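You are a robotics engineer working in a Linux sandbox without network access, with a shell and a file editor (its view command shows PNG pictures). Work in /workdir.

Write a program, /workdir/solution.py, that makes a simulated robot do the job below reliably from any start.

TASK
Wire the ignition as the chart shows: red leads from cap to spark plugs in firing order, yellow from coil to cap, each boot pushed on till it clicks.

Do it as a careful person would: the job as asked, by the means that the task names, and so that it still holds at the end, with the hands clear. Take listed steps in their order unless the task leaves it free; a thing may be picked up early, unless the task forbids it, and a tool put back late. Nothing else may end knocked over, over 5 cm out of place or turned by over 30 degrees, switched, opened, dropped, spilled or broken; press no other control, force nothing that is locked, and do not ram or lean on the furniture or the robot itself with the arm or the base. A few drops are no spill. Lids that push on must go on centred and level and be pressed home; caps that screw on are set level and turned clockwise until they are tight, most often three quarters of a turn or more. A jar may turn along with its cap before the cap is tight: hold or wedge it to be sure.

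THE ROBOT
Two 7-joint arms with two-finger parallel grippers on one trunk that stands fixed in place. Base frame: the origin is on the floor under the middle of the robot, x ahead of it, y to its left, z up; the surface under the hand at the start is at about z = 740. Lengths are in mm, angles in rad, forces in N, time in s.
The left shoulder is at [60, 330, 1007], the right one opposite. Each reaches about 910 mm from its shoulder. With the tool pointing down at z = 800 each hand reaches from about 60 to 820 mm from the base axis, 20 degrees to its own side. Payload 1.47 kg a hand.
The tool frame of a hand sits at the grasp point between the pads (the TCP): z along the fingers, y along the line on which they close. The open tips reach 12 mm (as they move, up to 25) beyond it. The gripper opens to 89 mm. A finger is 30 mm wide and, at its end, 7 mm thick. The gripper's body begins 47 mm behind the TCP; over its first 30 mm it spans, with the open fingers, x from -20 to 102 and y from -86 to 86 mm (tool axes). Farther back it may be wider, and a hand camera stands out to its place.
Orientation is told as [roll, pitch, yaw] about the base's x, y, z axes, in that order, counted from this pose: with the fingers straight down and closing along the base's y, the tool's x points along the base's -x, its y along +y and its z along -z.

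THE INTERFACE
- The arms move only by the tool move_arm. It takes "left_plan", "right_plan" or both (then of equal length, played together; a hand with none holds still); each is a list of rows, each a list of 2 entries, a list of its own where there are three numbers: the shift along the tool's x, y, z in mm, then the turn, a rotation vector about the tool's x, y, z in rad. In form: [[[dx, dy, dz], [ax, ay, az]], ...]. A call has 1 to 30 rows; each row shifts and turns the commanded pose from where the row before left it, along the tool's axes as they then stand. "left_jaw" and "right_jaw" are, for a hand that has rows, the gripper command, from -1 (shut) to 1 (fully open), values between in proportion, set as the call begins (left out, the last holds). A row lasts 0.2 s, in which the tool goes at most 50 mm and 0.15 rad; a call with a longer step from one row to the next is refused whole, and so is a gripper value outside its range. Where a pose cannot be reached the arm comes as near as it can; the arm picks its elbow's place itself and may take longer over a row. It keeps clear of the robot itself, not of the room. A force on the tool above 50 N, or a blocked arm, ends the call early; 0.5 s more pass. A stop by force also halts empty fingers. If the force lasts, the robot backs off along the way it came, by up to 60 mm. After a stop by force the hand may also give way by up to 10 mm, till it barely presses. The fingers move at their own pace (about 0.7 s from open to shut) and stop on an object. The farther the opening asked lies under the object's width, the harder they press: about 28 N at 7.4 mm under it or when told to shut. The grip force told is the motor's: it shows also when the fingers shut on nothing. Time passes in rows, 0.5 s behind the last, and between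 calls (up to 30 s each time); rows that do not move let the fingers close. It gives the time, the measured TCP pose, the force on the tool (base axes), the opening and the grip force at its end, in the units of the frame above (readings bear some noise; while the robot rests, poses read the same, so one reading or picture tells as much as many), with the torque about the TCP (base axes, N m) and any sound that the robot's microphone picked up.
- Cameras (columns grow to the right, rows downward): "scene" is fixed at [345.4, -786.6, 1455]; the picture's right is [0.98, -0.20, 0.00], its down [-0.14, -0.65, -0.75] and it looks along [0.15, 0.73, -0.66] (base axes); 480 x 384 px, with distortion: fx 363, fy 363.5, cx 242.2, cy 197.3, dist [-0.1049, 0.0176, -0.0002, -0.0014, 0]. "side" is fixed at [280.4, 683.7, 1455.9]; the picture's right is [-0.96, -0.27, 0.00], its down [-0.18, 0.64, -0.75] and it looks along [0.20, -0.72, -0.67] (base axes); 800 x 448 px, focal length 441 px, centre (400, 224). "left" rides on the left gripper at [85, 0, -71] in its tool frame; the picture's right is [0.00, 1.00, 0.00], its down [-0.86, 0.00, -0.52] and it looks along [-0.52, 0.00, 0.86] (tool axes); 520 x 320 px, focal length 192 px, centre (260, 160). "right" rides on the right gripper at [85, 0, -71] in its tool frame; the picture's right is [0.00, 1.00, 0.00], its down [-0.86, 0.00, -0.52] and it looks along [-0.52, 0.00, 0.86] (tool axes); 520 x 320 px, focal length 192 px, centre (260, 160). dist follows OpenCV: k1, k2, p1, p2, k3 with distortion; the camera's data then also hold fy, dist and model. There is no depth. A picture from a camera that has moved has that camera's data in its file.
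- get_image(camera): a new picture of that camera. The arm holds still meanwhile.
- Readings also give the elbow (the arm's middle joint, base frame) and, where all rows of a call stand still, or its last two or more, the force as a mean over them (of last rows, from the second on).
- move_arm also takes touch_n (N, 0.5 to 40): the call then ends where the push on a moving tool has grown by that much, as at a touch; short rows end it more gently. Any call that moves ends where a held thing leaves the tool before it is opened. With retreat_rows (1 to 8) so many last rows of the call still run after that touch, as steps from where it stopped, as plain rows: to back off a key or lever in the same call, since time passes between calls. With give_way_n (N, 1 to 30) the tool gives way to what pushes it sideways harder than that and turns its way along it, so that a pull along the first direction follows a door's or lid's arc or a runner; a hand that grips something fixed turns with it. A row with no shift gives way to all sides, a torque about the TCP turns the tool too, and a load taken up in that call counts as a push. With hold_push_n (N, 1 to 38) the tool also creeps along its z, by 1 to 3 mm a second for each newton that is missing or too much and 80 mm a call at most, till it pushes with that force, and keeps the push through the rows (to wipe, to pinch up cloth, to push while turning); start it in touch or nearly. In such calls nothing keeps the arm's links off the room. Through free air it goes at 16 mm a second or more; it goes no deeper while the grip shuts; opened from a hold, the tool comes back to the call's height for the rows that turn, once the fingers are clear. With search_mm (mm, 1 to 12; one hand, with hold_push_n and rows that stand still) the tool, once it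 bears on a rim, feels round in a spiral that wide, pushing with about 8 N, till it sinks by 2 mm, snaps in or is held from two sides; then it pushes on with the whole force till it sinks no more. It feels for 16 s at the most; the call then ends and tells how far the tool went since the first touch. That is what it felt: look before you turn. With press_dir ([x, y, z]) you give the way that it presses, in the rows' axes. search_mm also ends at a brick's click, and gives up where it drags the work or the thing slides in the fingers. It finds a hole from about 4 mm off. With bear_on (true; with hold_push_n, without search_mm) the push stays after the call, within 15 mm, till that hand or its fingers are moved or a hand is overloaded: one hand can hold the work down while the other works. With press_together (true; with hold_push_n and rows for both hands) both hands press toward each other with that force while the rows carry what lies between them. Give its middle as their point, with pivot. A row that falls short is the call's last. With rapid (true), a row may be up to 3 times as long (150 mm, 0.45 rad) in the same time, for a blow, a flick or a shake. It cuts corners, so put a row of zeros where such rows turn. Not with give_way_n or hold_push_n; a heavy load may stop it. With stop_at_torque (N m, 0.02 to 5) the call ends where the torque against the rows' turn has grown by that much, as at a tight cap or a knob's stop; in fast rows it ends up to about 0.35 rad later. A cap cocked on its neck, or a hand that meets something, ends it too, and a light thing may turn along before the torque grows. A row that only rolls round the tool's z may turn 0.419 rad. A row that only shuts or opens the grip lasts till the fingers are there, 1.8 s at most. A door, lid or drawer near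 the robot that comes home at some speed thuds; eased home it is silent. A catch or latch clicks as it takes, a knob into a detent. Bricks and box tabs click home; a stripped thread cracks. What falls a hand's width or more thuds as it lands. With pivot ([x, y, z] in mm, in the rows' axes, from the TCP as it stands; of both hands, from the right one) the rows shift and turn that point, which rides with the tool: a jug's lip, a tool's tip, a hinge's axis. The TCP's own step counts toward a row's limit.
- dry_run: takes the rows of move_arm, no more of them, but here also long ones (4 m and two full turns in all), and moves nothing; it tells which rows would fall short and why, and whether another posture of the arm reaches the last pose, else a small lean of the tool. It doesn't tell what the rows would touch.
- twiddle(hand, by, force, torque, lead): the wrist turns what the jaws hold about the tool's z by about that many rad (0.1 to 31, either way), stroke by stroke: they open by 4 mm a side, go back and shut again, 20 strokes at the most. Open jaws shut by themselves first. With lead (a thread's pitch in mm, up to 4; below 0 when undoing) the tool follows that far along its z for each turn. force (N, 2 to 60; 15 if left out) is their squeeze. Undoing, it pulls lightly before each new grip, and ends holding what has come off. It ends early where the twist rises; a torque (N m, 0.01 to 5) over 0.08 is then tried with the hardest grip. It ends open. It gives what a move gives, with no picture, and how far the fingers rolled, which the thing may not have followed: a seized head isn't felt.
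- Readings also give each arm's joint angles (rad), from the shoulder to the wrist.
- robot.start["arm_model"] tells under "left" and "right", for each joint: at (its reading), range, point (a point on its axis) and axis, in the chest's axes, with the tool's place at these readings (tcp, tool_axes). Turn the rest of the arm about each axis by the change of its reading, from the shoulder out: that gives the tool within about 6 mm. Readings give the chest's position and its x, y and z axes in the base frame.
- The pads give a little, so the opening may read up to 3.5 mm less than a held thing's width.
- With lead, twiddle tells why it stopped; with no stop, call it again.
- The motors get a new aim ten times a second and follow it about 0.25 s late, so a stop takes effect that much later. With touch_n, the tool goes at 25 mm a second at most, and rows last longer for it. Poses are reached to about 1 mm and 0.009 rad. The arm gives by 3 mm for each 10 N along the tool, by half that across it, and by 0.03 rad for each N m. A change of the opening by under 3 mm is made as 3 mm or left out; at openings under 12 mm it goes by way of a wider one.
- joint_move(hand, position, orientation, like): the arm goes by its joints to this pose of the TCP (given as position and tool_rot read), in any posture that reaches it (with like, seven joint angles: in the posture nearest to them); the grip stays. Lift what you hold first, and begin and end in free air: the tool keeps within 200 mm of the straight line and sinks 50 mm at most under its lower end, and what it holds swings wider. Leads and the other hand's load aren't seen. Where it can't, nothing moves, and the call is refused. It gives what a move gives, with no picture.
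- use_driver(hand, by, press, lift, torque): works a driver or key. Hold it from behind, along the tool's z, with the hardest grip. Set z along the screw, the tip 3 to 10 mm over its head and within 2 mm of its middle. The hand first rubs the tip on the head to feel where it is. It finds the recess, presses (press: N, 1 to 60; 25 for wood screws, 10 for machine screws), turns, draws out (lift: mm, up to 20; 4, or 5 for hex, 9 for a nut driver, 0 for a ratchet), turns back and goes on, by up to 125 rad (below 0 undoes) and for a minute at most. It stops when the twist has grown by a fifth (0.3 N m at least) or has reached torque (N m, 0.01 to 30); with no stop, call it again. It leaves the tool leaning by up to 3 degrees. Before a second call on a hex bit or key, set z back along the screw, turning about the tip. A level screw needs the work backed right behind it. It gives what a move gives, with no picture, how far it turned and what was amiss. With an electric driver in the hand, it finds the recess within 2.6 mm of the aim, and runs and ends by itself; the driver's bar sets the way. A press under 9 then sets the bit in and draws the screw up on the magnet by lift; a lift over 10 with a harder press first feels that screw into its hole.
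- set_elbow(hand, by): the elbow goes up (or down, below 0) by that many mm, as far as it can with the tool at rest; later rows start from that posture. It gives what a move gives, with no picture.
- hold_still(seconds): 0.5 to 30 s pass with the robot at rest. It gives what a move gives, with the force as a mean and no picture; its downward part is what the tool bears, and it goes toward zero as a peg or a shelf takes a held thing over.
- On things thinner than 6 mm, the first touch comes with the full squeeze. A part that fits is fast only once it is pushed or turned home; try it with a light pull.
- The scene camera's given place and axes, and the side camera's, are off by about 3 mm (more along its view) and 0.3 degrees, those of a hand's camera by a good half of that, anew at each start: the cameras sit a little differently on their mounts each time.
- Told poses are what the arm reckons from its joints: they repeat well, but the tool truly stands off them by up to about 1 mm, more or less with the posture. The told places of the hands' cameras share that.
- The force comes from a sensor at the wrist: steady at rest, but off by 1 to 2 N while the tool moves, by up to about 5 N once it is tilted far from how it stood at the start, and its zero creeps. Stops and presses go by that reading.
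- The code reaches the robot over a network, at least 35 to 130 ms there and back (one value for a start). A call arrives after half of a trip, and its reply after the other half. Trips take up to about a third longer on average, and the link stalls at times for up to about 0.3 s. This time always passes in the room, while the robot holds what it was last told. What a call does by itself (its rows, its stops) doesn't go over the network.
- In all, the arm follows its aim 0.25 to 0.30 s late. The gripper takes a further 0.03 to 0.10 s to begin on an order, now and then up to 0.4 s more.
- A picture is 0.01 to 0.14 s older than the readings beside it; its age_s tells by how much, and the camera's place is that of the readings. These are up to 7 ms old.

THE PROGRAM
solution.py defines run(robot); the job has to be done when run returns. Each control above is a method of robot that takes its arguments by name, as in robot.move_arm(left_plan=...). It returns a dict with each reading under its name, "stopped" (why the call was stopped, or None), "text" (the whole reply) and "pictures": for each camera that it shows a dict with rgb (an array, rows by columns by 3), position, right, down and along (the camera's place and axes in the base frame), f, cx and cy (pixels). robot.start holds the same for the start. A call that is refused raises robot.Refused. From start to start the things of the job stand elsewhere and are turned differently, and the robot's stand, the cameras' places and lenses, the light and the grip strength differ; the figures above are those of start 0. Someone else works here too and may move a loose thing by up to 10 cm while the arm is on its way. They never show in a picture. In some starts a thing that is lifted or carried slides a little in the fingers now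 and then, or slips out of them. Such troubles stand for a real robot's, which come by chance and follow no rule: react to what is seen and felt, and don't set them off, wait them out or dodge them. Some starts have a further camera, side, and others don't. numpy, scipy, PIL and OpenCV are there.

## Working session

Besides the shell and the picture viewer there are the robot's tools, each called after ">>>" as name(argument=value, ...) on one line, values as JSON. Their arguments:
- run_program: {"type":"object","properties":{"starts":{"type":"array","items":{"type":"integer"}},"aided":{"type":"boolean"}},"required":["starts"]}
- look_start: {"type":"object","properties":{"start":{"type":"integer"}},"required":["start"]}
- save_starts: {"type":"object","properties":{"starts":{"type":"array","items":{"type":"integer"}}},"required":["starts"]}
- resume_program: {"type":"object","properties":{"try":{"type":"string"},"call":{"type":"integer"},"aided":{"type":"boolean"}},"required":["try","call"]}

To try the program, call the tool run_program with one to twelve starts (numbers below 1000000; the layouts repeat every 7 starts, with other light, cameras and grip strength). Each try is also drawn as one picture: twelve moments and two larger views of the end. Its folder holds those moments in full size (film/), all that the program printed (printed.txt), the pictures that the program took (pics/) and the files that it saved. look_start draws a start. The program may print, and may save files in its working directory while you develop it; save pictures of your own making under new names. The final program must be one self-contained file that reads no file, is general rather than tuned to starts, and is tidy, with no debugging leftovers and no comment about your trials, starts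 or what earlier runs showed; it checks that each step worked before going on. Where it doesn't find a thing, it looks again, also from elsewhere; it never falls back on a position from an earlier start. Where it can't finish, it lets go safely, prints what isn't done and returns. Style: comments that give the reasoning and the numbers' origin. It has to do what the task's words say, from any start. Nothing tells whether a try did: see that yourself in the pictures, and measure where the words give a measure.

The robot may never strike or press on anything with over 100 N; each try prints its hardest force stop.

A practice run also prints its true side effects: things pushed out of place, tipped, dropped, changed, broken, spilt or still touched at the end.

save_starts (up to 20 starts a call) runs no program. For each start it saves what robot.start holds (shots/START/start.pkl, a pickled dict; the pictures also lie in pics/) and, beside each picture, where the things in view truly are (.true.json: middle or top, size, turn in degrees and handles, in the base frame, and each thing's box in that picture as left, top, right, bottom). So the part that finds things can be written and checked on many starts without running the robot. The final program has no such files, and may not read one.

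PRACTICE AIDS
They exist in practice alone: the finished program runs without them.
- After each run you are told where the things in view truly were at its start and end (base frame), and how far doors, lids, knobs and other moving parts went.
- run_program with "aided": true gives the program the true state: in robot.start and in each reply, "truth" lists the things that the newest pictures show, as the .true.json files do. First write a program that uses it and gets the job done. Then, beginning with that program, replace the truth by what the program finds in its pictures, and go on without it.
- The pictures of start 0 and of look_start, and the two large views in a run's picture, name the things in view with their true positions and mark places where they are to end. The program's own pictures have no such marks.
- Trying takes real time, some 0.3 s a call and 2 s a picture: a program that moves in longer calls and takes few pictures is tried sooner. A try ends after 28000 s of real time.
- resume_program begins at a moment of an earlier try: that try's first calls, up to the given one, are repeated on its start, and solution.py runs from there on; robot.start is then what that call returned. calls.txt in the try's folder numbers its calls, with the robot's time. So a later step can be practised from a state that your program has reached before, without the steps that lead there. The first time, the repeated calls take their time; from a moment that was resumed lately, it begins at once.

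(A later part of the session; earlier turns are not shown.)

>>> run_program(starts=[0,1,2,3,4,5,6,7,8,9,10,11], aided=true)

```text
start 0: the program ran to its end; ended at 26 s after 21 calls; force stops 0; side effects: none; picture: runs/008_start0/film.png
truly, at the start (base frame, mm): red plug lead middle [321.0, 55.0, 745.0]; short boot middle [326.0, 315.0, 750.0], turned 179.0 degrees; long boot middle [315.0, -214.0, 749.0], turned -1.0 degrees; red plug lead middle [376.0, -128.0, 745.0]; short boot middle [380.0, 132.0, 750.0], turned 179.0 degrees; long boot middle [372.0, -397.0, 749.0], turned -1.0 degrees; red plug lead middle [530.0, 45.0, 745.0]; short boot middle [528.0, 305.0, 750.0], turned 179.0 degrees; long boot middle [529.0, -225.0, 749.0], turned 0.0 degrees; red plug lead middle [489.0, -101.0, 745.0]; short boot middle [549.0, 151.0, 750.0], turned -29.0 degrees; long boot middle [432.0, -364.0, 749.0], turned 168.0 degrees; yellow coil lead middle [579.0, 119.0, 745.0]; short boot middle [613.0, 301.0, 750.0], turned -9.0 degrees; short boot middle [546.0, -63.0, 750.0], turned 167.0 degrees
truly, at the end (base frame, mm): red plug lead middle [321.0, 55.0, 745.0]; short boot middle [326.0, 315.0, 750.0], turned 179.0 degrees; long boot middle [315.0, -214.0, 749.0], turned -1.0 degrees; red plug lead middle [376.0, -128.0, 745.0]; short boot middle [380.0, 132.0, 750.0], turned 179.0 degrees; long boot middle [372.0, -397.0, 749.0], turned -1.0 degrees; red plug lead middle [530.0, 45.0, 745.0]; short boot middle [528.0, 305.0, 750.0], turned 179.0 degrees; long boot middle [529.0, -225.0, 749.0], turned 0.0 degrees; red plug lead middle [489.0, -101.0, 745.0]; short boot middle [549.0, 151.0, 750.0], turned -29.0 degrees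; long boot middle [432.0, -364.0, 749.0], turned 168.0 degrees; yellow coil lead middle [579.0, 119.0, 745.0]; short boot middle [613.0, 301.0, 750.0], turned -9.0 degrees; short boot middle [546.0, -63.0, 750.0], turned 167.0 degrees
short': 'row 2 (row 2: joint 3, 7 at its end (1 is at the shoulder); short by 2.0 mm and 2.007 rad; another posture of the arm reaches the last pose)', 'truth': [{'name': 'red plug lead', 'centre': [321.0, 55.0, 745.0], 'corners': [[325.0, 295.0, 750.0], [316.0, -185.0, 749.0], [316.0, -185.0, 749.0], [325.0, 295.0, 750.0]], 'top_z': 750.0}, {'name': 'short boot', 'centre': [326.0, 315.0, 750.0], 'size': [19.0, 19.0, 44.0], 'yaw': 179.0, 'tilt': 90, 'foot_top_z': [740.0, 759.0]}, {'name': 'long boot', 'centre': [315.0, -214.0, 749.0], 'size': [18.0, 18.0, 62.0], 'yaw': -1.0, 'tilt': 90, 'foot_top_z': [740.0, 758.0]}, {'name': 'red plug lead', 'centre': [376.0, -128.0, 745.0], 'corners': [[380.0, 112.0, 750.0], [372.0, -368.0, 749.0], [372.0, -368.0, 749.0], [380.0, 112.0, 750.0]], 'top_z': 750.0}, {'name': 'short boot', 'centre': [380.0, 132.0, 750.0], 'size': [19.0, 19.0, 44.0], 'yaw': 179.0, 'tilt': 90, 'foot_top_z': [740.0, 760.0]}, {'name': 'long boot', 'centre': [372.0, -397.0, 749.0], 'size': [18.0, 18.0, 62.0], 'yaw': -1.0, 'tilt': 90, 'foot_top_z': [740.0, 758.0]}, {'name': 'red plug lead', 'centre': [530.0, 45.0, 745.0], 'corners': [[528.0, 285.0, 750.0], [529.0, -196.0, 749.0], [529.0, -196.0, 749.0], [528.0, 285.0, 750.0]], 'top_z': 750.0}, {'name': 'short boot', 'centre': [528.0, 305.0, 750.0], 'size': [19.0, 19.0, 44.0], 'yaw': 179.0, 'tilt': 90, 'foot_top_z': [740.0, 759.0]}, {'name': 'long boot', 'centre': [529.0, -225.0, 749.0], 'size': [18.0, 18.0, 62.0], 'yaw': 0.0, 'tilt': 90, 'foot_top_z': [740.0, 758.0]}, {'name': 'red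 plug lead', 'centre': [489.0, -101.0, 745.0], 'corners': [[439.0, -336.0, 749.0], [439.0, -336.0, 749.0], [543.0, 132.0, 751.0], [543.0, 132.0, 751.0]], 'top_z': 752.0}, {'name': 'short boot', 'centre': [549.0, 151.0, 750.0], 'size': [19.0, 19.0, 44.0], 'yaw': -29.0, 'tilt': 87, 'foot_top_z': [738.0, 763.0]}, {'name': 'long boot', 'centre': [432.0, -364.0, 749.0], 'size': [18.0, 18.0, 62.0], 'yaw': 168.0, 'tilt': 90, 'foot_top_z': [738.0, 759.0]}, {'name': 'yellow coil lead', 'centre': [579.0, 119.0, 745.0], 'corners': [[549.0, -43.0, 750.0], [549.0, -43.0, 750.0], [609.0, 281.0, 750.0], [609.0, 281.0, 750.0]], 'top_z': 750.0}, {'name': 'short boot', 'centre': [613.0, 301.0, 750.0], 'size': [19.0, 19.0, 44.0], 'yaw': -9.0, 'tilt': 90, 'foot_top_z': [740.0, 759.0]}, {'name': 'short boot', 'centre': [546.0, -63.0, 750.0], 'size': [19.0, 19.0, 44.0], 'yaw': 167.0, 'tilt': 90, 'foot_top_z': [740.0, 759.0]}], 'pictures': {}}

start 1: the program ran to its end; ended at 27 s after 21 calls; force stops 0; side effects: none; picture: runs/008_start1/film.png
truly, at the start (base frame, mm): red plug lead middle [321.0, 43.0, 745.0]; short boot middle [320.0, 303.0, 750.0], turned 180.0 degrees; long boot middle [322.0, -226.0, 749.0], turned 0.0 degrees; red plug lead middle [388.0, -134.0, 745.0]; short boot middle [379.0, 126.0, 750.0], turned -178.0 degrees; long boot middle [397.0, -403.0, 749.0], turned 2.0 degrees; red plug lead middle [547.0, 92.0, 745.0]; short boot middle [527.0, 352.0, 750.0], turned -178.0 degrees; long boot middle [560.0, -176.0, 749.0], turned -3.0 degrees; red plug lead middle [542.0, 34.0, 747.0]; short boot middle [629.0, 278.0, 750.0], turned 157.0 degrees; long boot middle [486.0, -229.0, 749.0], turned -8.0 degrees; yellow coil lead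 middle [522.0, 15.0, 748.0]; short boot middle [502.0, 199.0, 750.0], turned -174.0 degrees; short boot middle [539.0, -169.0, 750.0], turned -1.0 degrees
truly, at the end (base frame, mm): red plug lead middle [321.0, 43.0, 745.0]; short boot middle [320.0, 303.0, 750.0], turned 180.0 degrees; long boot middle [322.0, -226.0, 749.0], turned 0.0 degrees; red plug lead middle [388.0, -134.0, 745.0]; short boot middle [379.0, 126.0, 750.0], turned -178.0 degrees; long boot middle [397.0, -403.0, 749.0], turned 2.0 degrees; red plug lead middle [547.0, 92.0, 745.0]; short boot middle [527.0, 352.0, 750.0], turned -178.0 degrees; long boot middle [560.0, -176.0, 749.0], turned -3.0 degrees; red plug lead middle [542.0, 34.0, 747.0]; short boot middle [629.0, 278.0, 750.0], turned 157.0 degrees; long boot middle [486.0, -229.0, 749.0], turned -8.0 degrees; yellow coil lead middle [522.0, 15.0, 748.0]; short boot middle [502.0, 199.0, 750.0], turned -174.0 degrees; short boot middle [539.0, -169.0, 750.0], turned -1.0 degrees
short': 'row 2 (row 2: joint 3, 7 at its end (1 is at the shoulder); short by 1.0 mm and 1.99 rad; another posture of the arm reaches the last pose)', 'truth': [{'name': 'red plug lead', 'centre': [321.0, 43.0, 745.0], 'corners': [[320.0, 283.0, 750.0], [322.0, -197.0, 749.0], [322.0, -197.0, 749.0], [320.0, 283.0, 750.0]], 'top_z': 750.0}, {'name': 'short boot', 'centre': [320.0, 303.0, 750.0], 'size': [19.0, 19.0, 44.0], 'yaw': 180.0, 'tilt': 90, 'foot_top_z': [740.0, 759.0]}, {'name': 'long boot', 'centre': [322.0, -226.0, 749.0], 'size': [18.0, 18.0, 62.0], 'yaw': 0.0, 'tilt': 90, 'foot_top_z': [740.0, 758.0]}, {'name': 'red plug lead', 'centre': [388.0, -134.0, 745.0], 'corners': [[380.0, 106.0, 750.0], [396.0, -374.0, 749.0], [396.0, -374.0, 749.0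], [380.0, 106.0, 750.0]], 'top_z': 750.0}, {'name': 'short boot', 'centre': [379.0, 126.0, 750.0], 'size': [19.0, 19.0, 44.0], 'yaw': -178.0, 'tilt': 90, 'foot_top_z': [740.0, 760.0]}, {'name': 'long boot', 'centre': [397.0, -403.0, 749.0], 'size': [18.0, 18.0, 62.0], 'yaw': 2.0, 'tilt': 90, 'foot_top_z': [740.0, 758.0]}, {'name': 'red plug lead', 'centre': [547.0, 92.0, 745.0], 'corners': [[527.0, 332.0, 750.0], [562.0, -147.0, 749.0], [562.0, -147.0, 749.0], [527.0, 332.0, 750.0]], 'top_z': 750.0}, {'name': 'short boot', 'centre': [527.0, 352.0, 750.0], 'size': [19.0, 19.0, 44.0], 'yaw': -178.0, 'tilt': 90, 'foot_top_z': [740.0, 760.0]}, {'name': 'long boot', 'centre': [560.0, -176.0, 749.0], 'size': [18.0, 18.0, 62.0], 'yaw': -3.0, 'tilt': 90, 'foot_top_z': [739.0, 759.0]}, {'name': 'red plug lead', 'centre': [542.0, 34.0, 747.0], 'corners': [[490.0, -200.0, 749.0], [490.0, -200.0, 749.0], [621.0, 259.0, 750.0], [621.0, 259.0, 750.0]], 'top_z': 751.0}, {'name': 'short boot', 'centre': [629.0, 278.0, 750.0], 'size': [19.0, 19.0, 44.0], 'yaw': 157.0, 'tilt': 90, 'foot_top_z': [736.0, 763.0]}, {'name': 'long boot', 'centre': [486.0, -229.0, 749.0], 'size': [18.0, 18.0, 62.0], 'yaw': -8.0, 'tilt': 90, 'foot_top_z': [736.0, 762.0]}, {'name': 'yellow coil lead', 'centre': [522.0, 15.0, 748.0], 'corners': [[504.0, 179.0, 749.0], [538.0, -149.0, 750.0], [538.0, -149.0, 750.0], [504.0, 179.0, 749.0]], 'top_z': 751.0}, {'name': 'short boot', 'centre': [502.0, 199.0, 750.0], 'size': [19.0, 19.0, 44.0], 'yaw': -174.0, 'tilt': 90, 'foot_top_z': [737.0, 762.0]}, {'name': 'short boot', 'centre': [539.0, -169.0, 750.0], 'size': [19.0, 19.0, 44.0], 'yaw': -1.0, 'tilt': 89, 'foot_top_z': [738.0, 762.0]}], 'pictures': {}}

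start 2: the program ran to its end; ended at 27 s after 21 calls; force stops 0; side effects: none; picture: runs/008_start2/film.png
truly, at the start (base frame, mm): red plug lead middle [330.0, 72.0, 745.0]; short boot middle [339.0, 332.0, 750.0], turned 178.0 degrees; long boot middle [321.0, -197.0, 749.0], turned -2.0 degrees; red plug lead middle [364.0, -95.0, 745.0]; short boot middle [364.0, 165.0, 750.0], turned 180.0 degrees; long boot middle [364.0, -364.0, 749.0], turned 0.0 degrees; red plug lead middle [413.0, 31.0, 745.0]; short boot middle [386.0, 289.0, 750.0], turned -174.0 degrees; long boot middle [441.0, -237.0, 749.0], turned 6.0 degrees; red plug lead middle [537.0, -104.0, 747.0]; short boot middle [451.0, 139.0, 750.0], turned -141.0 degrees; long boot middle [557.0, -368.0, 749.0], turned -5.0 degrees; yellow coil lead middle [531.0, 82.0, 745.0]; short boot middle [575.0, 262.0, 750.0], turned 168.0 degrees; short boot middle [473.0, -93.0, 750.0], turned -21.0 degrees
truly, at the end (base frame, mm): red plug lead middle [330.0, 72.0, 745.0]; short boot middle [339.0, 332.0, 750.0], turned 178.0 degrees; long boot middle [321.0, -197.0, 749.0], turned -2.0 degrees; red plug lead middle [364.0, -95.0, 745.0]; short boot middle [364.0, 165.0, 750.0], turned 180.0 degrees; long boot middle [364.0, -364.0, 749.0], turned 0.0 degrees; red plug lead middle [413.0, 31.0, 745.0]; short boot middle [386.0, 289.0, 750.0], turned -174.0 degrees; long boot middle [441.0, -237.0, 749.0], turned 6.0 degrees; red plug lead middle [537.0, -104.0, 747.0]; short boot middle [451.0, 139.0, 750.0], turned -141.0 degrees; long boot middle [557.0, -368.0, 749.0], turned -5.0 degrees; yellow coil lead middle [531.0, 82.0, 745.0]; short boot middle [575.0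, 262.0, 750.0], turned 168.0 degrees; short boot middle [473.0, -93.0, 750.0], turned -21.0 degrees
 short': 'row 2 (row 2: joint 3, 7 at its end (1 is at the shoulder); short by 2.0 mm and 2.007 rad; another posture of the arm reaches the last pose)', 'truth': [{'name': 'red plug lead', 'centre': [330.0, 72.0, 745.0], 'corners': [[322.0, -168.0, 749.0], [322.0, -168.0, 749.0], [338.0, 312.0, 750.0], [338.0, 312.0, 750.0]], 'top_z': 750.0}, {'name': 'short boot', 'centre': [339.0, 332.0, 750.0], 'size': [19.0, 19.0, 44.0], 'yaw': 178.0, 'tilt': 90, 'foot_top_z': [740.0, 759.0]}, {'name': 'long boot', 'centre': [321.0, -197.0, 749.0], 'size': [18.0, 18.0, 62.0], 'yaw': -2.0, 'tilt': 90, 'foot_top_z': [740.0, 758.0]}, {'name': 'red plug lead', 'centre': [364.0, -95.0, 745.0], 'corners': [[364.0, 145.0, 750.0], [364.0, -335.0, 749.0], [364.0, -335.0, 749.0], [364.0, 145.0, 750.0]], 'top_z': 750.0}, {'name': 'short boot', 'centre': [364.0, 165.0, 750.0], 'size': [19.0, 19.0, 44.0], 'yaw': 180.0, 'tilt': 90, 'foot_top_z': [740.0, 760.0]}, {'name': 'long boot', 'centre': [364.0, -364.0, 749.0], 'size': [18.0, 18.0, 62.0], 'yaw': 0.0, 'tilt': 90, 'foot_top_z': [740.0, 758.0]}, {'name': 'red plug lead', 'centre': [413.0, 31.0, 745.0], 'corners': [[388.0, 269.0, 750.0], [438.0, -208.0, 749.0], [438.0, -208.0, 749.0], [388.0, 269.0, 750.0]], 'top_z': 750.0}, {'name': 'short boot', 'centre': [386.0, 289.0, 750.0], 'size': [19.0, 19.0, 44.0], 'yaw': -174.0, 'tilt': 90, 'foot_top_z': [740.0, 759.0]}, {'name': 'long boot', 'centre': [441.0, -237.0, 749.0], 'size': [18.0, 18.0, 62.0], 'yaw': 6.0, 'tilt': 90, 'foot_top_z': [740.0, 758.0]}, {'name': 'red plug lead', 'centre': [537.0, -104.0, 747.0], 'corners': [[461.0, 122.0, 751.0], [560.0, -339.0, 749.0], [560.0, -339.0, 749.0], [461.0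, 122.0, 751.0]], 'top_z': 751.0}, {'name': 'short boot', 'centre': [451.0, 139.0, 750.0], 'size': [19.0, 19.0, 44.0], 'yaw': -141.0, 'tilt': 88, 'foot_top_z': [738.0, 763.0]}, {'name': 'long boot', 'centre': [557.0, -368.0, 749.0], 'size': [18.0, 18.0, 62.0], 'yaw': -5.0, 'tilt': 90, 'foot_top_z': [738.0, 759.0]}, {'name': 'yellow coil lead', 'centre': [531.0, 82.0, 745.0], 'corners': [[480.0, -75.0, 750.0], [480.0, -75.0, 750.0], [571.0, 242.0, 750.0], [571.0, 242.0, 750.0]], 'top_z': 750.0}, {'name': 'short boot', 'centre': [575.0, 262.0, 750.0], 'size': [19.0, 19.0, 44.0], 'yaw': 168.0, 'tilt': 90, 'foot_top_z': [740.0, 759.0]}, {'name': 'short boot', 'centre': [473.0, -93.0, 750.0], 'size': [19.0, 19.0, 44.0], 'yaw': -21.0, 'tilt': 90, 'foot_top_z': [740.0, 759.0]}], 'pictures': {}}

start 3: the program ran to its end; ended at 28 s after 21 calls; force stops 0; side effects: none; picture: runs/008_start3/film.png
truly, at the start (base frame, mm): red plug lead middle [319.0, 9.0, 745.0]; short boot middle [317.0, 269.0, 750.0], turned -180.0 degrees; long boot middle [321.0, -260.0, 749.0], turned 1.0 degrees; red plug lead middle [375.0, -91.0, 745.0]; short boot middle [384.0, 169.0, 750.0], turned 178.0 degrees; long boot middle [367.0, -360.0, 749.0], turned -2.0 degrees; red plug lead middle [562.0, -98.0, 745.0]; short boot middle [571.0, 162.0, 750.0], turned 178.0 degrees; long boot middle [552.0, -367.0, 749.0], turned -4.0 degrees; red plug lead middle [461.0, -13.0, 745.0]; short boot middle [463.0, 247.0, 750.0], turned 180.0 degrees; long boot middle [461.0, -282.0, 749.0], turned 0.0 degrees; yellow coil lead middle [529.0, -76.0, 745.0]; short boot middle [516.0, 109.0, 750.0], turned 7.0 degrees; short boot middle [537.0, -261.0, 750.0], turned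 5.0 degrees
truly, at the end (base frame, mm): red plug lead middle [319.0, 9.0, 745.0]; short boot middle [317.0, 269.0, 750.0], turned -180.0 degrees; long boot middle [321.0, -260.0, 749.0], turned 1.0 degrees; red plug lead middle [375.0, -91.0, 745.0]; short boot middle [384.0, 169.0, 750.0], turned 178.0 degrees; long boot middle [367.0, -360.0, 749.0], turned -2.0 degrees; red plug lead middle [562.0, -98.0, 745.0]; short boot middle [571.0, 162.0, 750.0], turned 178.0 degrees; long boot middle [552.0, -367.0, 749.0], turned -4.0 degrees; red plug lead middle [461.0, -13.0, 745.0]; short boot middle [463.0, 247.0, 750.0], turned 180.0 degrees; long boot middle [461.0, -282.0, 749.0], turned 0.0 degrees; yellow coil lead middle [529.0, -76.0, 745.0]; short boot middle [516.0, 109.0, 750.0], turned 7.0 degrees; short boot middle [537.0, -261.0, 750.0], turned 5.0 degrees
fall short': 'row 2 (row 2: joint 3, 7 at its end (1 is at the shoulder); short by 2.0 mm and 2.007 rad; another posture of the arm reaches the last pose)', 'truth': [{'name': 'red plug lead', 'centre': [319.0, 9.0, 745.0], 'corners': [[317.0, 249.0, 750.0], [321.0, -231.0, 749.0], [321.0, -231.0, 749.0], [317.0, 249.0, 750.0]], 'top_z': 750.0}, {'name': 'short boot', 'centre': [317.0, 269.0, 750.0], 'size': [19.0, 19.0, 44.0], 'yaw': -180.0, 'tilt': 90, 'foot_top_z': [740.0, 759.0]}, {'name': 'long boot', 'centre': [321.0, -260.0, 749.0], 'size': [18.0, 18.0, 62.0], 'yaw': 1.0, 'tilt': 90, 'foot_top_z': [740.0, 758.0]}, {'name': 'red plug lead', 'centre': [375.0, -91.0, 745.0], 'corners': [[383.0, 149.0, 750.0], [368.0, -331.0, 749.0], [368.0, -331.0, 749.0], [383.0, 149.0, 750.0]], 'top_z': 750.0}, {'name': 'short boot', 'centre': [384.0, 169.0, 750.0], 'size': [19.0, 19.0, 44.0], 'yaw': 178.0,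 'tilt': 90, 'foot_top_z': [740.0, 760.0]}, {'name': 'long boot', 'centre': [367.0, -360.0, 749.0], 'size': [18.0, 18.0, 62.0], 'yaw': -2.0, 'tilt': 90, 'foot_top_z': [740.0, 758.0]}, {'name': 'red plug lead', 'centre': [562.0, -98.0, 745.0], 'corners': [[554.0, -338.0, 749.0], [554.0, -338.0, 749.0], [570.0, 142.0, 750.0], [570.0, 142.0, 750.0]], 'top_z': 750.0}, {'name': 'short boot', 'centre': [571.0, 162.0, 750.0], 'size': [19.0, 19.0, 44.0], 'yaw': 178.0, 'tilt': 90, 'foot_top_z': [740.0, 759.0]}, {'name': 'long boot', 'centre': [552.0, -367.0, 749.0], 'size': [18.0, 18.0, 62.0], 'yaw': -4.0, 'tilt': 90, 'foot_top_z': [740.0, 758.0]}, {'name': 'red plug lead', 'centre': [461.0, -13.0, 745.0], 'corners': [[463.0, 227.0, 750.0], [461.0, -253.0, 749.0], [461.0, -253.0, 749.0], [463.0, 227.0, 750.0]], 'top_z': 750.0}, {'name': 'short boot', 'centre': [463.0, 247.0, 750.0], 'size': [19.0, 19.0, 44.0], 'yaw': 180.0, 'tilt': 90, 'foot_top_z': [740.0, 760.0]}, {'name': 'long boot', 'centre': [461.0, -282.0, 749.0], 'size': [18.0, 18.0, 62.0], 'yaw': 0.0, 'tilt': 90, 'foot_top_z': [740.0, 758.0]}, {'name': 'yellow coil lead', 'centre': [529.0, -76.0, 745.0], 'corners': [[518.0, 89.0, 750.0], [537.0, -241.0, 750.0], [537.0, -241.0, 750.0], [518.0, 89.0, 750.0]], 'top_z': 750.0}, {'name': 'short boot', 'centre': [516.0, 109.0, 750.0], 'size': [19.0, 19.0, 44.0], 'yaw': 7.0, 'tilt': 90, 'foot_top_z': [740.0, 759.0]}, {'name': 'short boot', 'centre': [537.0, -261.0, 750.0], 'size': [19.0, 19.0, 44.0], 'yaw': 5.0, 'tilt': 90, 'foot_top_z': [740.0, 759.0]}], 'pictures': {}}

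start 4: the program ran to its end; ended at 28 s after 21 calls; force stops 0; side effects: none; picture: runs/008_start4/film.png
truly, at the start (base frame, mm): red plug lead middle [341.0, 123.0, 745.0]; short boot middle [344.0, 383.0, 750.0], turned 179.0 degrees; long boot middle [337.0, -146.0, 749.0], turned -1.0 degrees; red plug lead middle [415.0, -154.0, 745.0]; short boot middle [405.0, 106.0, 750.0], turned -178.0 degrees; long boot middle [427.0, -422.0, 749.0], turned 2.0 degrees; red plug lead middle [462.0, 20.0, 747.0]; short boot middle [405.0, 273.0, 749.0], turned 7.0 degrees; long boot middle [556.0, -231.0, 750.0], turned -140.0 degrees; red plug lead middle [532.0, 45.0, 748.0]; short boot middle [575.0, 300.0, 750.0], turned 177.0 degrees; long boot middle [456.0, -213.0, 749.0], turned -20.0 degrees; yellow coil lead middle [536.0, 61.0, 745.0]; short boot middle [466.0, 231.0, 750.0], turned -154.0 degrees; short boot middle [580.0, -118.0, 750.0], turned 9.0 degrees
truly, at the end (base frame, mm): red plug lead middle [341.0, 123.0, 745.0]; short boot middle [344.0, 383.0, 750.0], turned 179.0 degrees; long boot middle [337.0, -146.0, 749.0], turned -1.0 degrees; red plug lead middle [415.0, -154.0, 745.0]; short boot middle [405.0, 106.0, 750.0], turned -178.0 degrees; long boot middle [427.0, -422.0, 749.0], turned 2.0 degrees; red plug lead middle [462.0, 20.0, 747.0]; short boot middle [405.0, 273.0, 749.0], turned 7.0 degrees; long boot middle [556.0, -231.0, 750.0], turned -140.0 degrees; red plug lead middle [532.0, 45.0, 748.0]; short boot middle [575.0, 300.0, 750.0], turned 177.0 degrees; long boot middle [456.0, -213.0, 749.0], turned -20.0 degrees; yellow coil lead middle [536.0, 61.0, 745.0]; short boot middle [466.0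, 231.0, 750.0], turned -154.0 degrees; short boot middle [580.0, -118.0, 750.0], turned 9.0 degrees
ll short': 'row 2 (row 2: joint 3, 7 at its end (1 is at the shoulder); short by 1.0 mm and 1.99 rad; another posture of the arm reaches the last pose)', 'truth': [{'name': 'red plug lead', 'centre': [341.0, 123.0, 745.0], 'corners': [[344.0, 363.0, 750.0], [338.0, -117.0, 749.0], [338.0, -117.0, 749.0], [344.0, 363.0, 750.0]], 'top_z': 750.0}, {'name': 'short boot', 'centre': [344.0, 383.0, 750.0], 'size': [19.0, 19.0, 44.0], 'yaw': 179.0, 'tilt': 90, 'foot_top_z': [740.0, 759.0]}, {'name': 'long boot', 'centre': [337.0, -146.0, 749.0], 'size': [18.0, 18.0, 62.0], 'yaw': -1.0, 'tilt': 90, 'foot_top_z': [740.0, 758.0]}, {'name': 'red plug lead', 'centre': [415.0, -154.0, 745.0], 'corners': [[406.0, 86.0, 750.0], [426.0, -393.0, 749.0], [426.0, -393.0, 749.0], [406.0, 86.0, 750.0]], 'top_z': 750.0}, {'name': 'short boot', 'centre': [405.0, 106.0, 750.0], 'size': [19.0, 19.0, 44.0], 'yaw': -178.0, 'tilt': 90, 'foot_top_z': [740.0, 760.0]}, {'name': 'long boot', 'centre': [427.0, -422.0, 749.0], 'size': [18.0, 18.0, 62.0], 'yaw': 2.0, 'tilt': 90, 'foot_top_z': [740.0, 758.0]}, {'name': 'red plug lead', 'centre': [462.0, 20.0, 747.0], 'corners': [[408.0, 253.0, 749.0], [542.0, -205.0, 751.0], [542.0, -205.0, 751.0], [408.0, 253.0, 749.0]], 'top_z': 752.0}, {'name': 'short boot', 'centre': [405.0, 273.0, 749.0], 'size': [19.0, 19.0, 44.0], 'yaw': 7.0, 'tilt': 90, 'foot_top_z': [738.0, 761.0]}, {'name': 'long boot', 'centre': [556.0, -231.0, 750.0], 'size': [18.0, 18.0, 62.0], 'yaw': -140.0, 'tilt': 87, 'foot_top_z': [738.0, 762.0]}, {'name': 'red plug lead', 'centre': [532.0, 45.0, 748.0], 'corners': [[466.0, -186.0, 749.0], [466.0, -186.0, 749.0], [574.0, 280.0, 749.0], [574.0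, 280.0, 749.0]], 'top_z': 753.0}, {'name': 'short boot', 'centre': [575.0, 300.0, 750.0], 'size': [19.0, 19.0, 44.0], 'yaw': 177.0, 'tilt': 93, 'foot_top_z': [737.0, 763.0]}, {'name': 'long boot', 'centre': [456.0, -213.0, 749.0], 'size': [18.0, 18.0, 62.0], 'yaw': -20.0, 'tilt': 91, 'foot_top_z': [737.0, 761.0]}, {'name': 'yellow coil lead', 'centre': [536.0, 61.0, 745.0], 'corners': [[475.0, 213.0, 750.0], [577.0, -99.0, 750.0], [577.0, -99.0, 750.0], [475.0, 213.0, 750.0]], 'top_z': 750.0}, {'name': 'short boot', 'centre': [466.0, 231.0, 750.0], 'size': [19.0, 19.0, 44.0], 'yaw': -154.0, 'tilt': 90, 'foot_top_z': [740.0, 759.0]}, {'name': 'short boot', 'centre': [580.0, -118.0, 750.0], 'size': [19.0, 19.0, 44.0], 'yaw': 9.0, 'tilt': 90, 'foot_top_z': [740.0, 759.0]}], 'pictures': {}}

start 5: the program ran to its end; ended at 27 s after 21 calls; force stops 0; side effects: none; picture: runs/008_start5/film.png
truly, at the start (base frame, mm): red plug lead middle [323.0, -75.0, 745.0]; short boot middle [320.0, 185.0, 750.0], turned -180.0 degrees; long boot middle [327.0, -344.0, 749.0], turned 1.0 degrees; red plug lead middle [367.0, -98.0, 745.0]; short boot middle [372.0, 162.0, 750.0], turned 179.0 degrees; long boot middle [363.0, -367.0, 749.0], turned -1.0 degrees; red plug lead middle [428.0, -84.0, 745.0]; short boot middle [416.0, 175.0, 750.0], turned -175.0 degrees; long boot middle [434.0, -353.0, 749.0], turned 1.0 degrees; red plug lead middle [541.0, -117.0, 745.0]; short boot middle [449.0, 125.0, 749.0], turned -153.0 degrees; long boot middle [595.0, -379.0, 749.0], turned 6.0 degrees; yellow coil lead middle [551.0, 119.0, 745.0]; short boot middle [498.0, 296.0, 750.0], turned -161.0 degrees; short boot middle [595.0, -60.0, 750.0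], turned 13.0 degrees
truly, at the end (base frame, mm): red plug lead middle [323.0, -75.0, 745.0]; short boot middle [320.0, 185.0, 750.0], turned -180.0 degrees; long boot middle [327.0, -344.0, 749.0], turned 1.0 degrees; red plug lead middle [367.0, -98.0, 745.0]; short boot middle [372.0, 162.0, 750.0], turned 179.0 degrees; long boot middle [363.0, -367.0, 749.0], turned -1.0 degrees; red plug lead middle [428.0, -84.0, 745.0]; short boot middle [416.0, 175.0, 750.0], turned -175.0 degrees; long boot middle [434.0, -353.0, 749.0], turned 1.0 degrees; red plug lead middle [541.0, -117.0, 745.0]; short boot middle [449.0, 125.0, 749.0], turned -153.0 degrees; long boot middle [595.0, -379.0, 749.0], turned 6.0 degrees; yellow coil lead middle [551.0, 119.0, 745.0]; short boot middle [498.0, 296.0, 750.0], turned -161.0 degrees; short boot middle [595.0, -60.0, 750.0], turned 13.0 degrees
hort': 'row 2 (row 2: joint 3, 7 at its end (1 is at the shoulder); short by 1.0 mm and 1.99 rad; another posture of the arm reaches the last pose)', 'truth': [{'name': 'red plug lead', 'centre': [323.0, -75.0, 745.0], 'corners': [[320.0, 165.0, 750.0], [327.0, -315.0, 749.0], [327.0, -315.0, 749.0], [320.0, 165.0, 750.0]], 'top_z': 750.0}, {'name': 'short boot', 'centre': [320.0, 185.0, 750.0], 'size': [19.0, 19.0, 44.0], 'yaw': -180.0, 'tilt': 90, 'foot_top_z': [740.0, 759.0]}, {'name': 'long boot', 'centre': [327.0, -344.0, 749.0], 'size': [18.0, 18.0, 62.0], 'yaw': 1.0, 'tilt': 90, 'foot_top_z': [740.0, 758.0]}, {'name': 'red plug lead', 'centre': [367.0, -98.0, 745.0], 'corners': [[372.0, 142.0, 750.0], [364.0, -338.0, 749.0], [364.0, -338.0, 749.0], [372.0, 142.0, 750.0]], 'top_z': 750.0}, {'name': 'short boot', 'centre': [372.0, 162.0, 750.0], 'size': [19.0, 19.0, 44.0], 'yaw':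 179.0, 'tilt': 90, 'foot_top_z': [739.0, 760.0]}, {'name': 'long boot', 'centre': [363.0, -367.0, 749.0], 'size': [18.0, 18.0, 62.0], 'yaw': -1.0, 'tilt': 90, 'foot_top_z': [740.0, 758.0]}, {'name': 'red plug lead', 'centre': [428.0, -84.0, 745.0], 'corners': [[418.0, 155.0, 750.0], [433.0, -324.0, 749.0], [433.0, -324.0, 749.0], [418.0, 155.0, 750.0]], 'top_z': 750.0}, {'name': 'short boot', 'centre': [416.0, 175.0, 750.0], 'size': [19.0, 19.0, 44.0], 'yaw': -175.0, 'tilt': 90, 'foot_top_z': [740.0, 759.0]}, {'name': 'long boot', 'centre': [434.0, -353.0, 749.0], 'size': [18.0, 18.0, 62.0], 'yaw': 1.0, 'tilt': 90, 'foot_top_z': [740.0, 758.0]}, {'name': 'red plug lead', 'centre': [541.0, -117.0, 745.0], 'corners': [[458.0, 107.0, 749.0], [592.0, -350.0, 749.0], [592.0, -350.0, 749.0], [458.0, 107.0, 749.0]], 'top_z': 749.0}, {'name': 'short boot', 'centre': [449.0, 125.0, 749.0], 'size': [19.0, 19.0, 44.0], 'yaw': -153.0, 'tilt': 90, 'foot_top_z': [738.0, 761.0]}, {'name': 'long boot', 'centre': [595.0, -379.0, 749.0], 'size': [18.0, 18.0, 62.0], 'yaw': 6.0, 'tilt': 90, 'foot_top_z': [738.0, 759.0]}, {'name': 'yellow coil lead', 'centre': [551.0, 119.0, 745.0], 'corners': [[504.0, 277.0, 750.0], [591.0, -41.0, 750.0], [591.0, -41.0, 750.0], [504.0, 277.0, 750.0]], 'top_z': 750.0}, {'name': 'short boot', 'centre': [498.0, 296.0, 750.0], 'size': [19.0, 19.0, 44.0], 'yaw': -161.0, 'tilt': 90, 'foot_top_z': [740.0, 759.0]}, {'name': 'short boot', 'centre': [595.0, -60.0, 750.0], 'size': [19.0, 19.0, 44.0], 'yaw': 13.0, 'tilt': 90, 'foot_top_z': [740.0, 759.0]}], 'pictures': {}}

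start 6: the program ran to its end; ended at 27 s after 21 calls; force stops 0; side effects: none; picture: runs/008_start6/film.png
truly, at the start (base frame, mm): red plug lead middle [347.0, 41.0, 745.0]; short boot middle [373.0, 300.0, 750.0], turned 174.0 degrees; long boot middle [321.0, -227.0, 749.0], turned -6.0 degrees; red plug lead middle [397.0, -94.0, 745.0]; short boot middle [395.0, 166.0, 750.0], turned -179.0 degrees; long boot middle [401.0, -363.0, 749.0], turned 1.0 degrees; red plug lead middle [422.0, 29.0, 745.0]; short boot middle [423.0, 289.0, 750.0], turned 180.0 degrees; long boot middle [422.0, -240.0, 749.0], turned 0.0 degrees; red plug lead middle [537.0, -144.0, 745.0]; short boot middle [552.0, 116.0, 750.0], turned 177.0 degrees; long boot middle [523.0, -412.0, 749.0], turned -3.0 degrees; yellow coil lead middle [598.0, 142.0, 745.0]; short boot middle [569.0, 325.0, 750.0], turned 9.0 degrees; short boot middle [626.0, -41.0, 750.0], turned -171.0 degrees
truly, at the end (base frame, mm): red plug lead middle [347.0, 41.0, 745.0]; short boot middle [373.0, 300.0, 750.0], turned 174.0 degrees; long boot middle [321.0, -227.0, 749.0], turned -6.0 degrees; red plug lead middle [397.0, -94.0, 745.0]; short boot middle [395.0, 166.0, 750.0], turned -179.0 degrees; long boot middle [401.0, -363.0, 749.0], turned 1.0 degrees; red plug lead middle [422.0, 29.0, 745.0]; short boot middle [423.0, 289.0, 750.0], turned 180.0 degrees; long boot middle [422.0, -240.0, 749.0], turned 0.0 degrees; red plug lead middle [537.0, -144.0, 745.0]; short boot middle [552.0, 116.0, 750.0], turned 177.0 degrees; long boot middle [523.0, -412.0, 749.0], turned -3.0 degrees; yellow coil lead middle [598.0, 142.0, 745.0]; short boot middle [569.0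, 325.0, 750.0], turned 9.0 degrees; short boot middle [626.0, -41.0, 750.0], turned -171.0 degrees
fall short': 'row 2 (row 2: joint 3, 7 at its end (1 is at the shoulder); short by 1.0 mm and 1.99 rad; another posture of the arm reaches the last pose)', 'truth': [{'name': 'red plug lead', 'centre': [347.0, 41.0, 745.0], 'corners': [[324.0, -198.0, 749.0], [324.0, -198.0, 749.0], [371.0, 280.0, 750.0], [371.0, 280.0, 750.0]], 'top_z': 750.0}, {'name': 'short boot', 'centre': [373.0, 300.0, 750.0], 'size': [19.0, 19.0, 44.0], 'yaw': 174.0, 'tilt': 90, 'foot_top_z': [740.0, 759.0]}, {'name': 'long boot', 'centre': [321.0, -227.0, 749.0], 'size': [18.0, 18.0, 62.0], 'yaw': -6.0, 'tilt': 90, 'foot_top_z': [740.0, 758.0]}, {'name': 'red plug lead', 'centre': [397.0, -94.0, 745.0], 'corners': [[395.0, 146.0, 750.0], [400.0, -334.0, 749.0], [400.0, -334.0, 749.0], [395.0, 146.0, 750.0]], 'top_z': 750.0}, {'name': 'short boot', 'centre': [395.0, 166.0, 750.0], 'size': [19.0, 19.0, 44.0], 'yaw': -179.0, 'tilt': 90, 'foot_top_z': [739.0, 760.0]}, {'name': 'long boot', 'centre': [401.0, -363.0, 749.0], 'size': [18.0, 18.0, 62.0], 'yaw': 1.0, 'tilt': 90, 'foot_top_z': [740.0, 758.0]}, {'name': 'red plug lead', 'centre': [422.0, 29.0, 745.0], 'corners': [[423.0, 269.0, 750.0], [422.0, -211.0, 749.0], [422.0, -211.0, 749.0], [423.0, 269.0, 750.0]], 'top_z': 750.0}, {'name': 'short boot', 'centre': [423.0, 289.0, 750.0], 'size': [19.0, 19.0, 44.0], 'yaw': 180.0, 'tilt': 90, 'foot_top_z': [740.0, 759.0]}, {'name': 'long boot', 'centre': [422.0, -240.0, 749.0], 'size': [18.0, 18.0, 62.0], 'yaw': 0.0, 'tilt': 90, 'foot_top_z': [740.0, 758.0]}, {'name': 'red plug lead', 'centre': [537.0, -144.0, 745.0], 'corners': [[524.0, -383.0, 749.0], [524.0, -383.0, 749.0], [551.0, 96.0, 750.0], [551.0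, 96.0, 750.0]], 'top_z': 750.0}, {'name': 'short boot', 'centre': [552.0, 116.0, 750.0], 'size': [19.0, 19.0, 44.0], 'yaw': 177.0, 'tilt': 90, 'foot_top_z': [740.0, 760.0]}, {'name': 'long boot', 'centre': [523.0, -412.0, 749.0], 'size': [18.0, 18.0, 62.0], 'yaw': -3.0, 'tilt': 90, 'foot_top_z': [740.0, 758.0]}, {'name': 'yellow coil lead', 'centre': [598.0, 142.0, 745.0], 'corners': [[572.0, 305.0, 750.0], [623.0, -21.0, 750.0], [623.0, -21.0, 750.0], [572.0, 305.0, 750.0]], 'top_z': 750.0}, {'name': 'short boot', 'centre': [569.0, 325.0, 750.0], 'size': [19.0, 19.0, 44.0], 'yaw': 9.0, 'tilt': 90, 'foot_top_z': [740.0, 759.0]}, {'name': 'short boot', 'centre': [626.0, -41.0, 750.0], 'size': [19.0, 19.0, 44.0], 'yaw': -171.0, 'tilt': 90, 'foot_top_z': [740.0, 759.0]}], 'pictures': {}}

start 7: the program ran to its end; ended at 27 s after 21 calls; force stops 0; side effects: none; picture: runs/008_start7/film.png
truly, at the start (base frame, mm): red plug lead middle [321.0, 55.0, 745.0]; short boot middle [326.0, 315.0, 750.0], turned 179.0 degrees; long boot middle [315.0, -214.0, 749.0], turned -1.0 degrees; red plug lead middle [376.0, -128.0, 745.0]; short boot middle [380.0, 132.0, 750.0], turned 179.0 degrees; long boot middle [372.0, -397.0, 749.0], turned -1.0 degrees; red plug lead middle [530.0, 45.0, 745.0]; short boot middle [528.0, 305.0, 750.0], turned 179.0 degrees; long boot middle [529.0, -225.0, 749.0], turned 0.0 degrees; red plug lead middle [489.0, -101.0, 745.0]; short boot middle [549.0, 151.0, 750.0], turned -29.0 degrees; long boot middle [432.0, -364.0, 749.0], turned 168.0 degrees; yellow coil lead middle [579.0, 119.0, 745.0]; short boot middle [613.0, 301.0, 750.0], turned -9.0 degrees; short boot middle [546.0, -63.0, 750.0], turned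 167.0 degrees
truly, at the end (base frame, mm): red plug lead middle [321.0, 55.0, 745.0]; short boot middle [326.0, 315.0, 750.0], turned 179.0 degrees; long boot middle [315.0, -214.0, 749.0], turned -1.0 degrees; red plug lead middle [376.0, -128.0, 745.0]; short boot middle [380.0, 132.0, 750.0], turned 179.0 degrees; long boot middle [372.0, -397.0, 749.0], turned -1.0 degrees; red plug lead middle [530.0, 45.0, 745.0]; short boot middle [528.0, 305.0, 750.0], turned 179.0 degrees; long boot middle [529.0, -225.0, 749.0], turned 0.0 degrees; red plug lead middle [489.0, -101.0, 745.0]; short boot middle [549.0, 151.0, 750.0], turned -29.0 degrees; long boot middle [432.0, -364.0, 749.0], turned 168.0 degrees; yellow coil lead middle [579.0, 119.0, 745.0]; short boot middle [613.0, 301.0, 750.0], turned -9.0 degrees; short boot middle [546.0, -63.0, 750.0], turned 167.0 degrees
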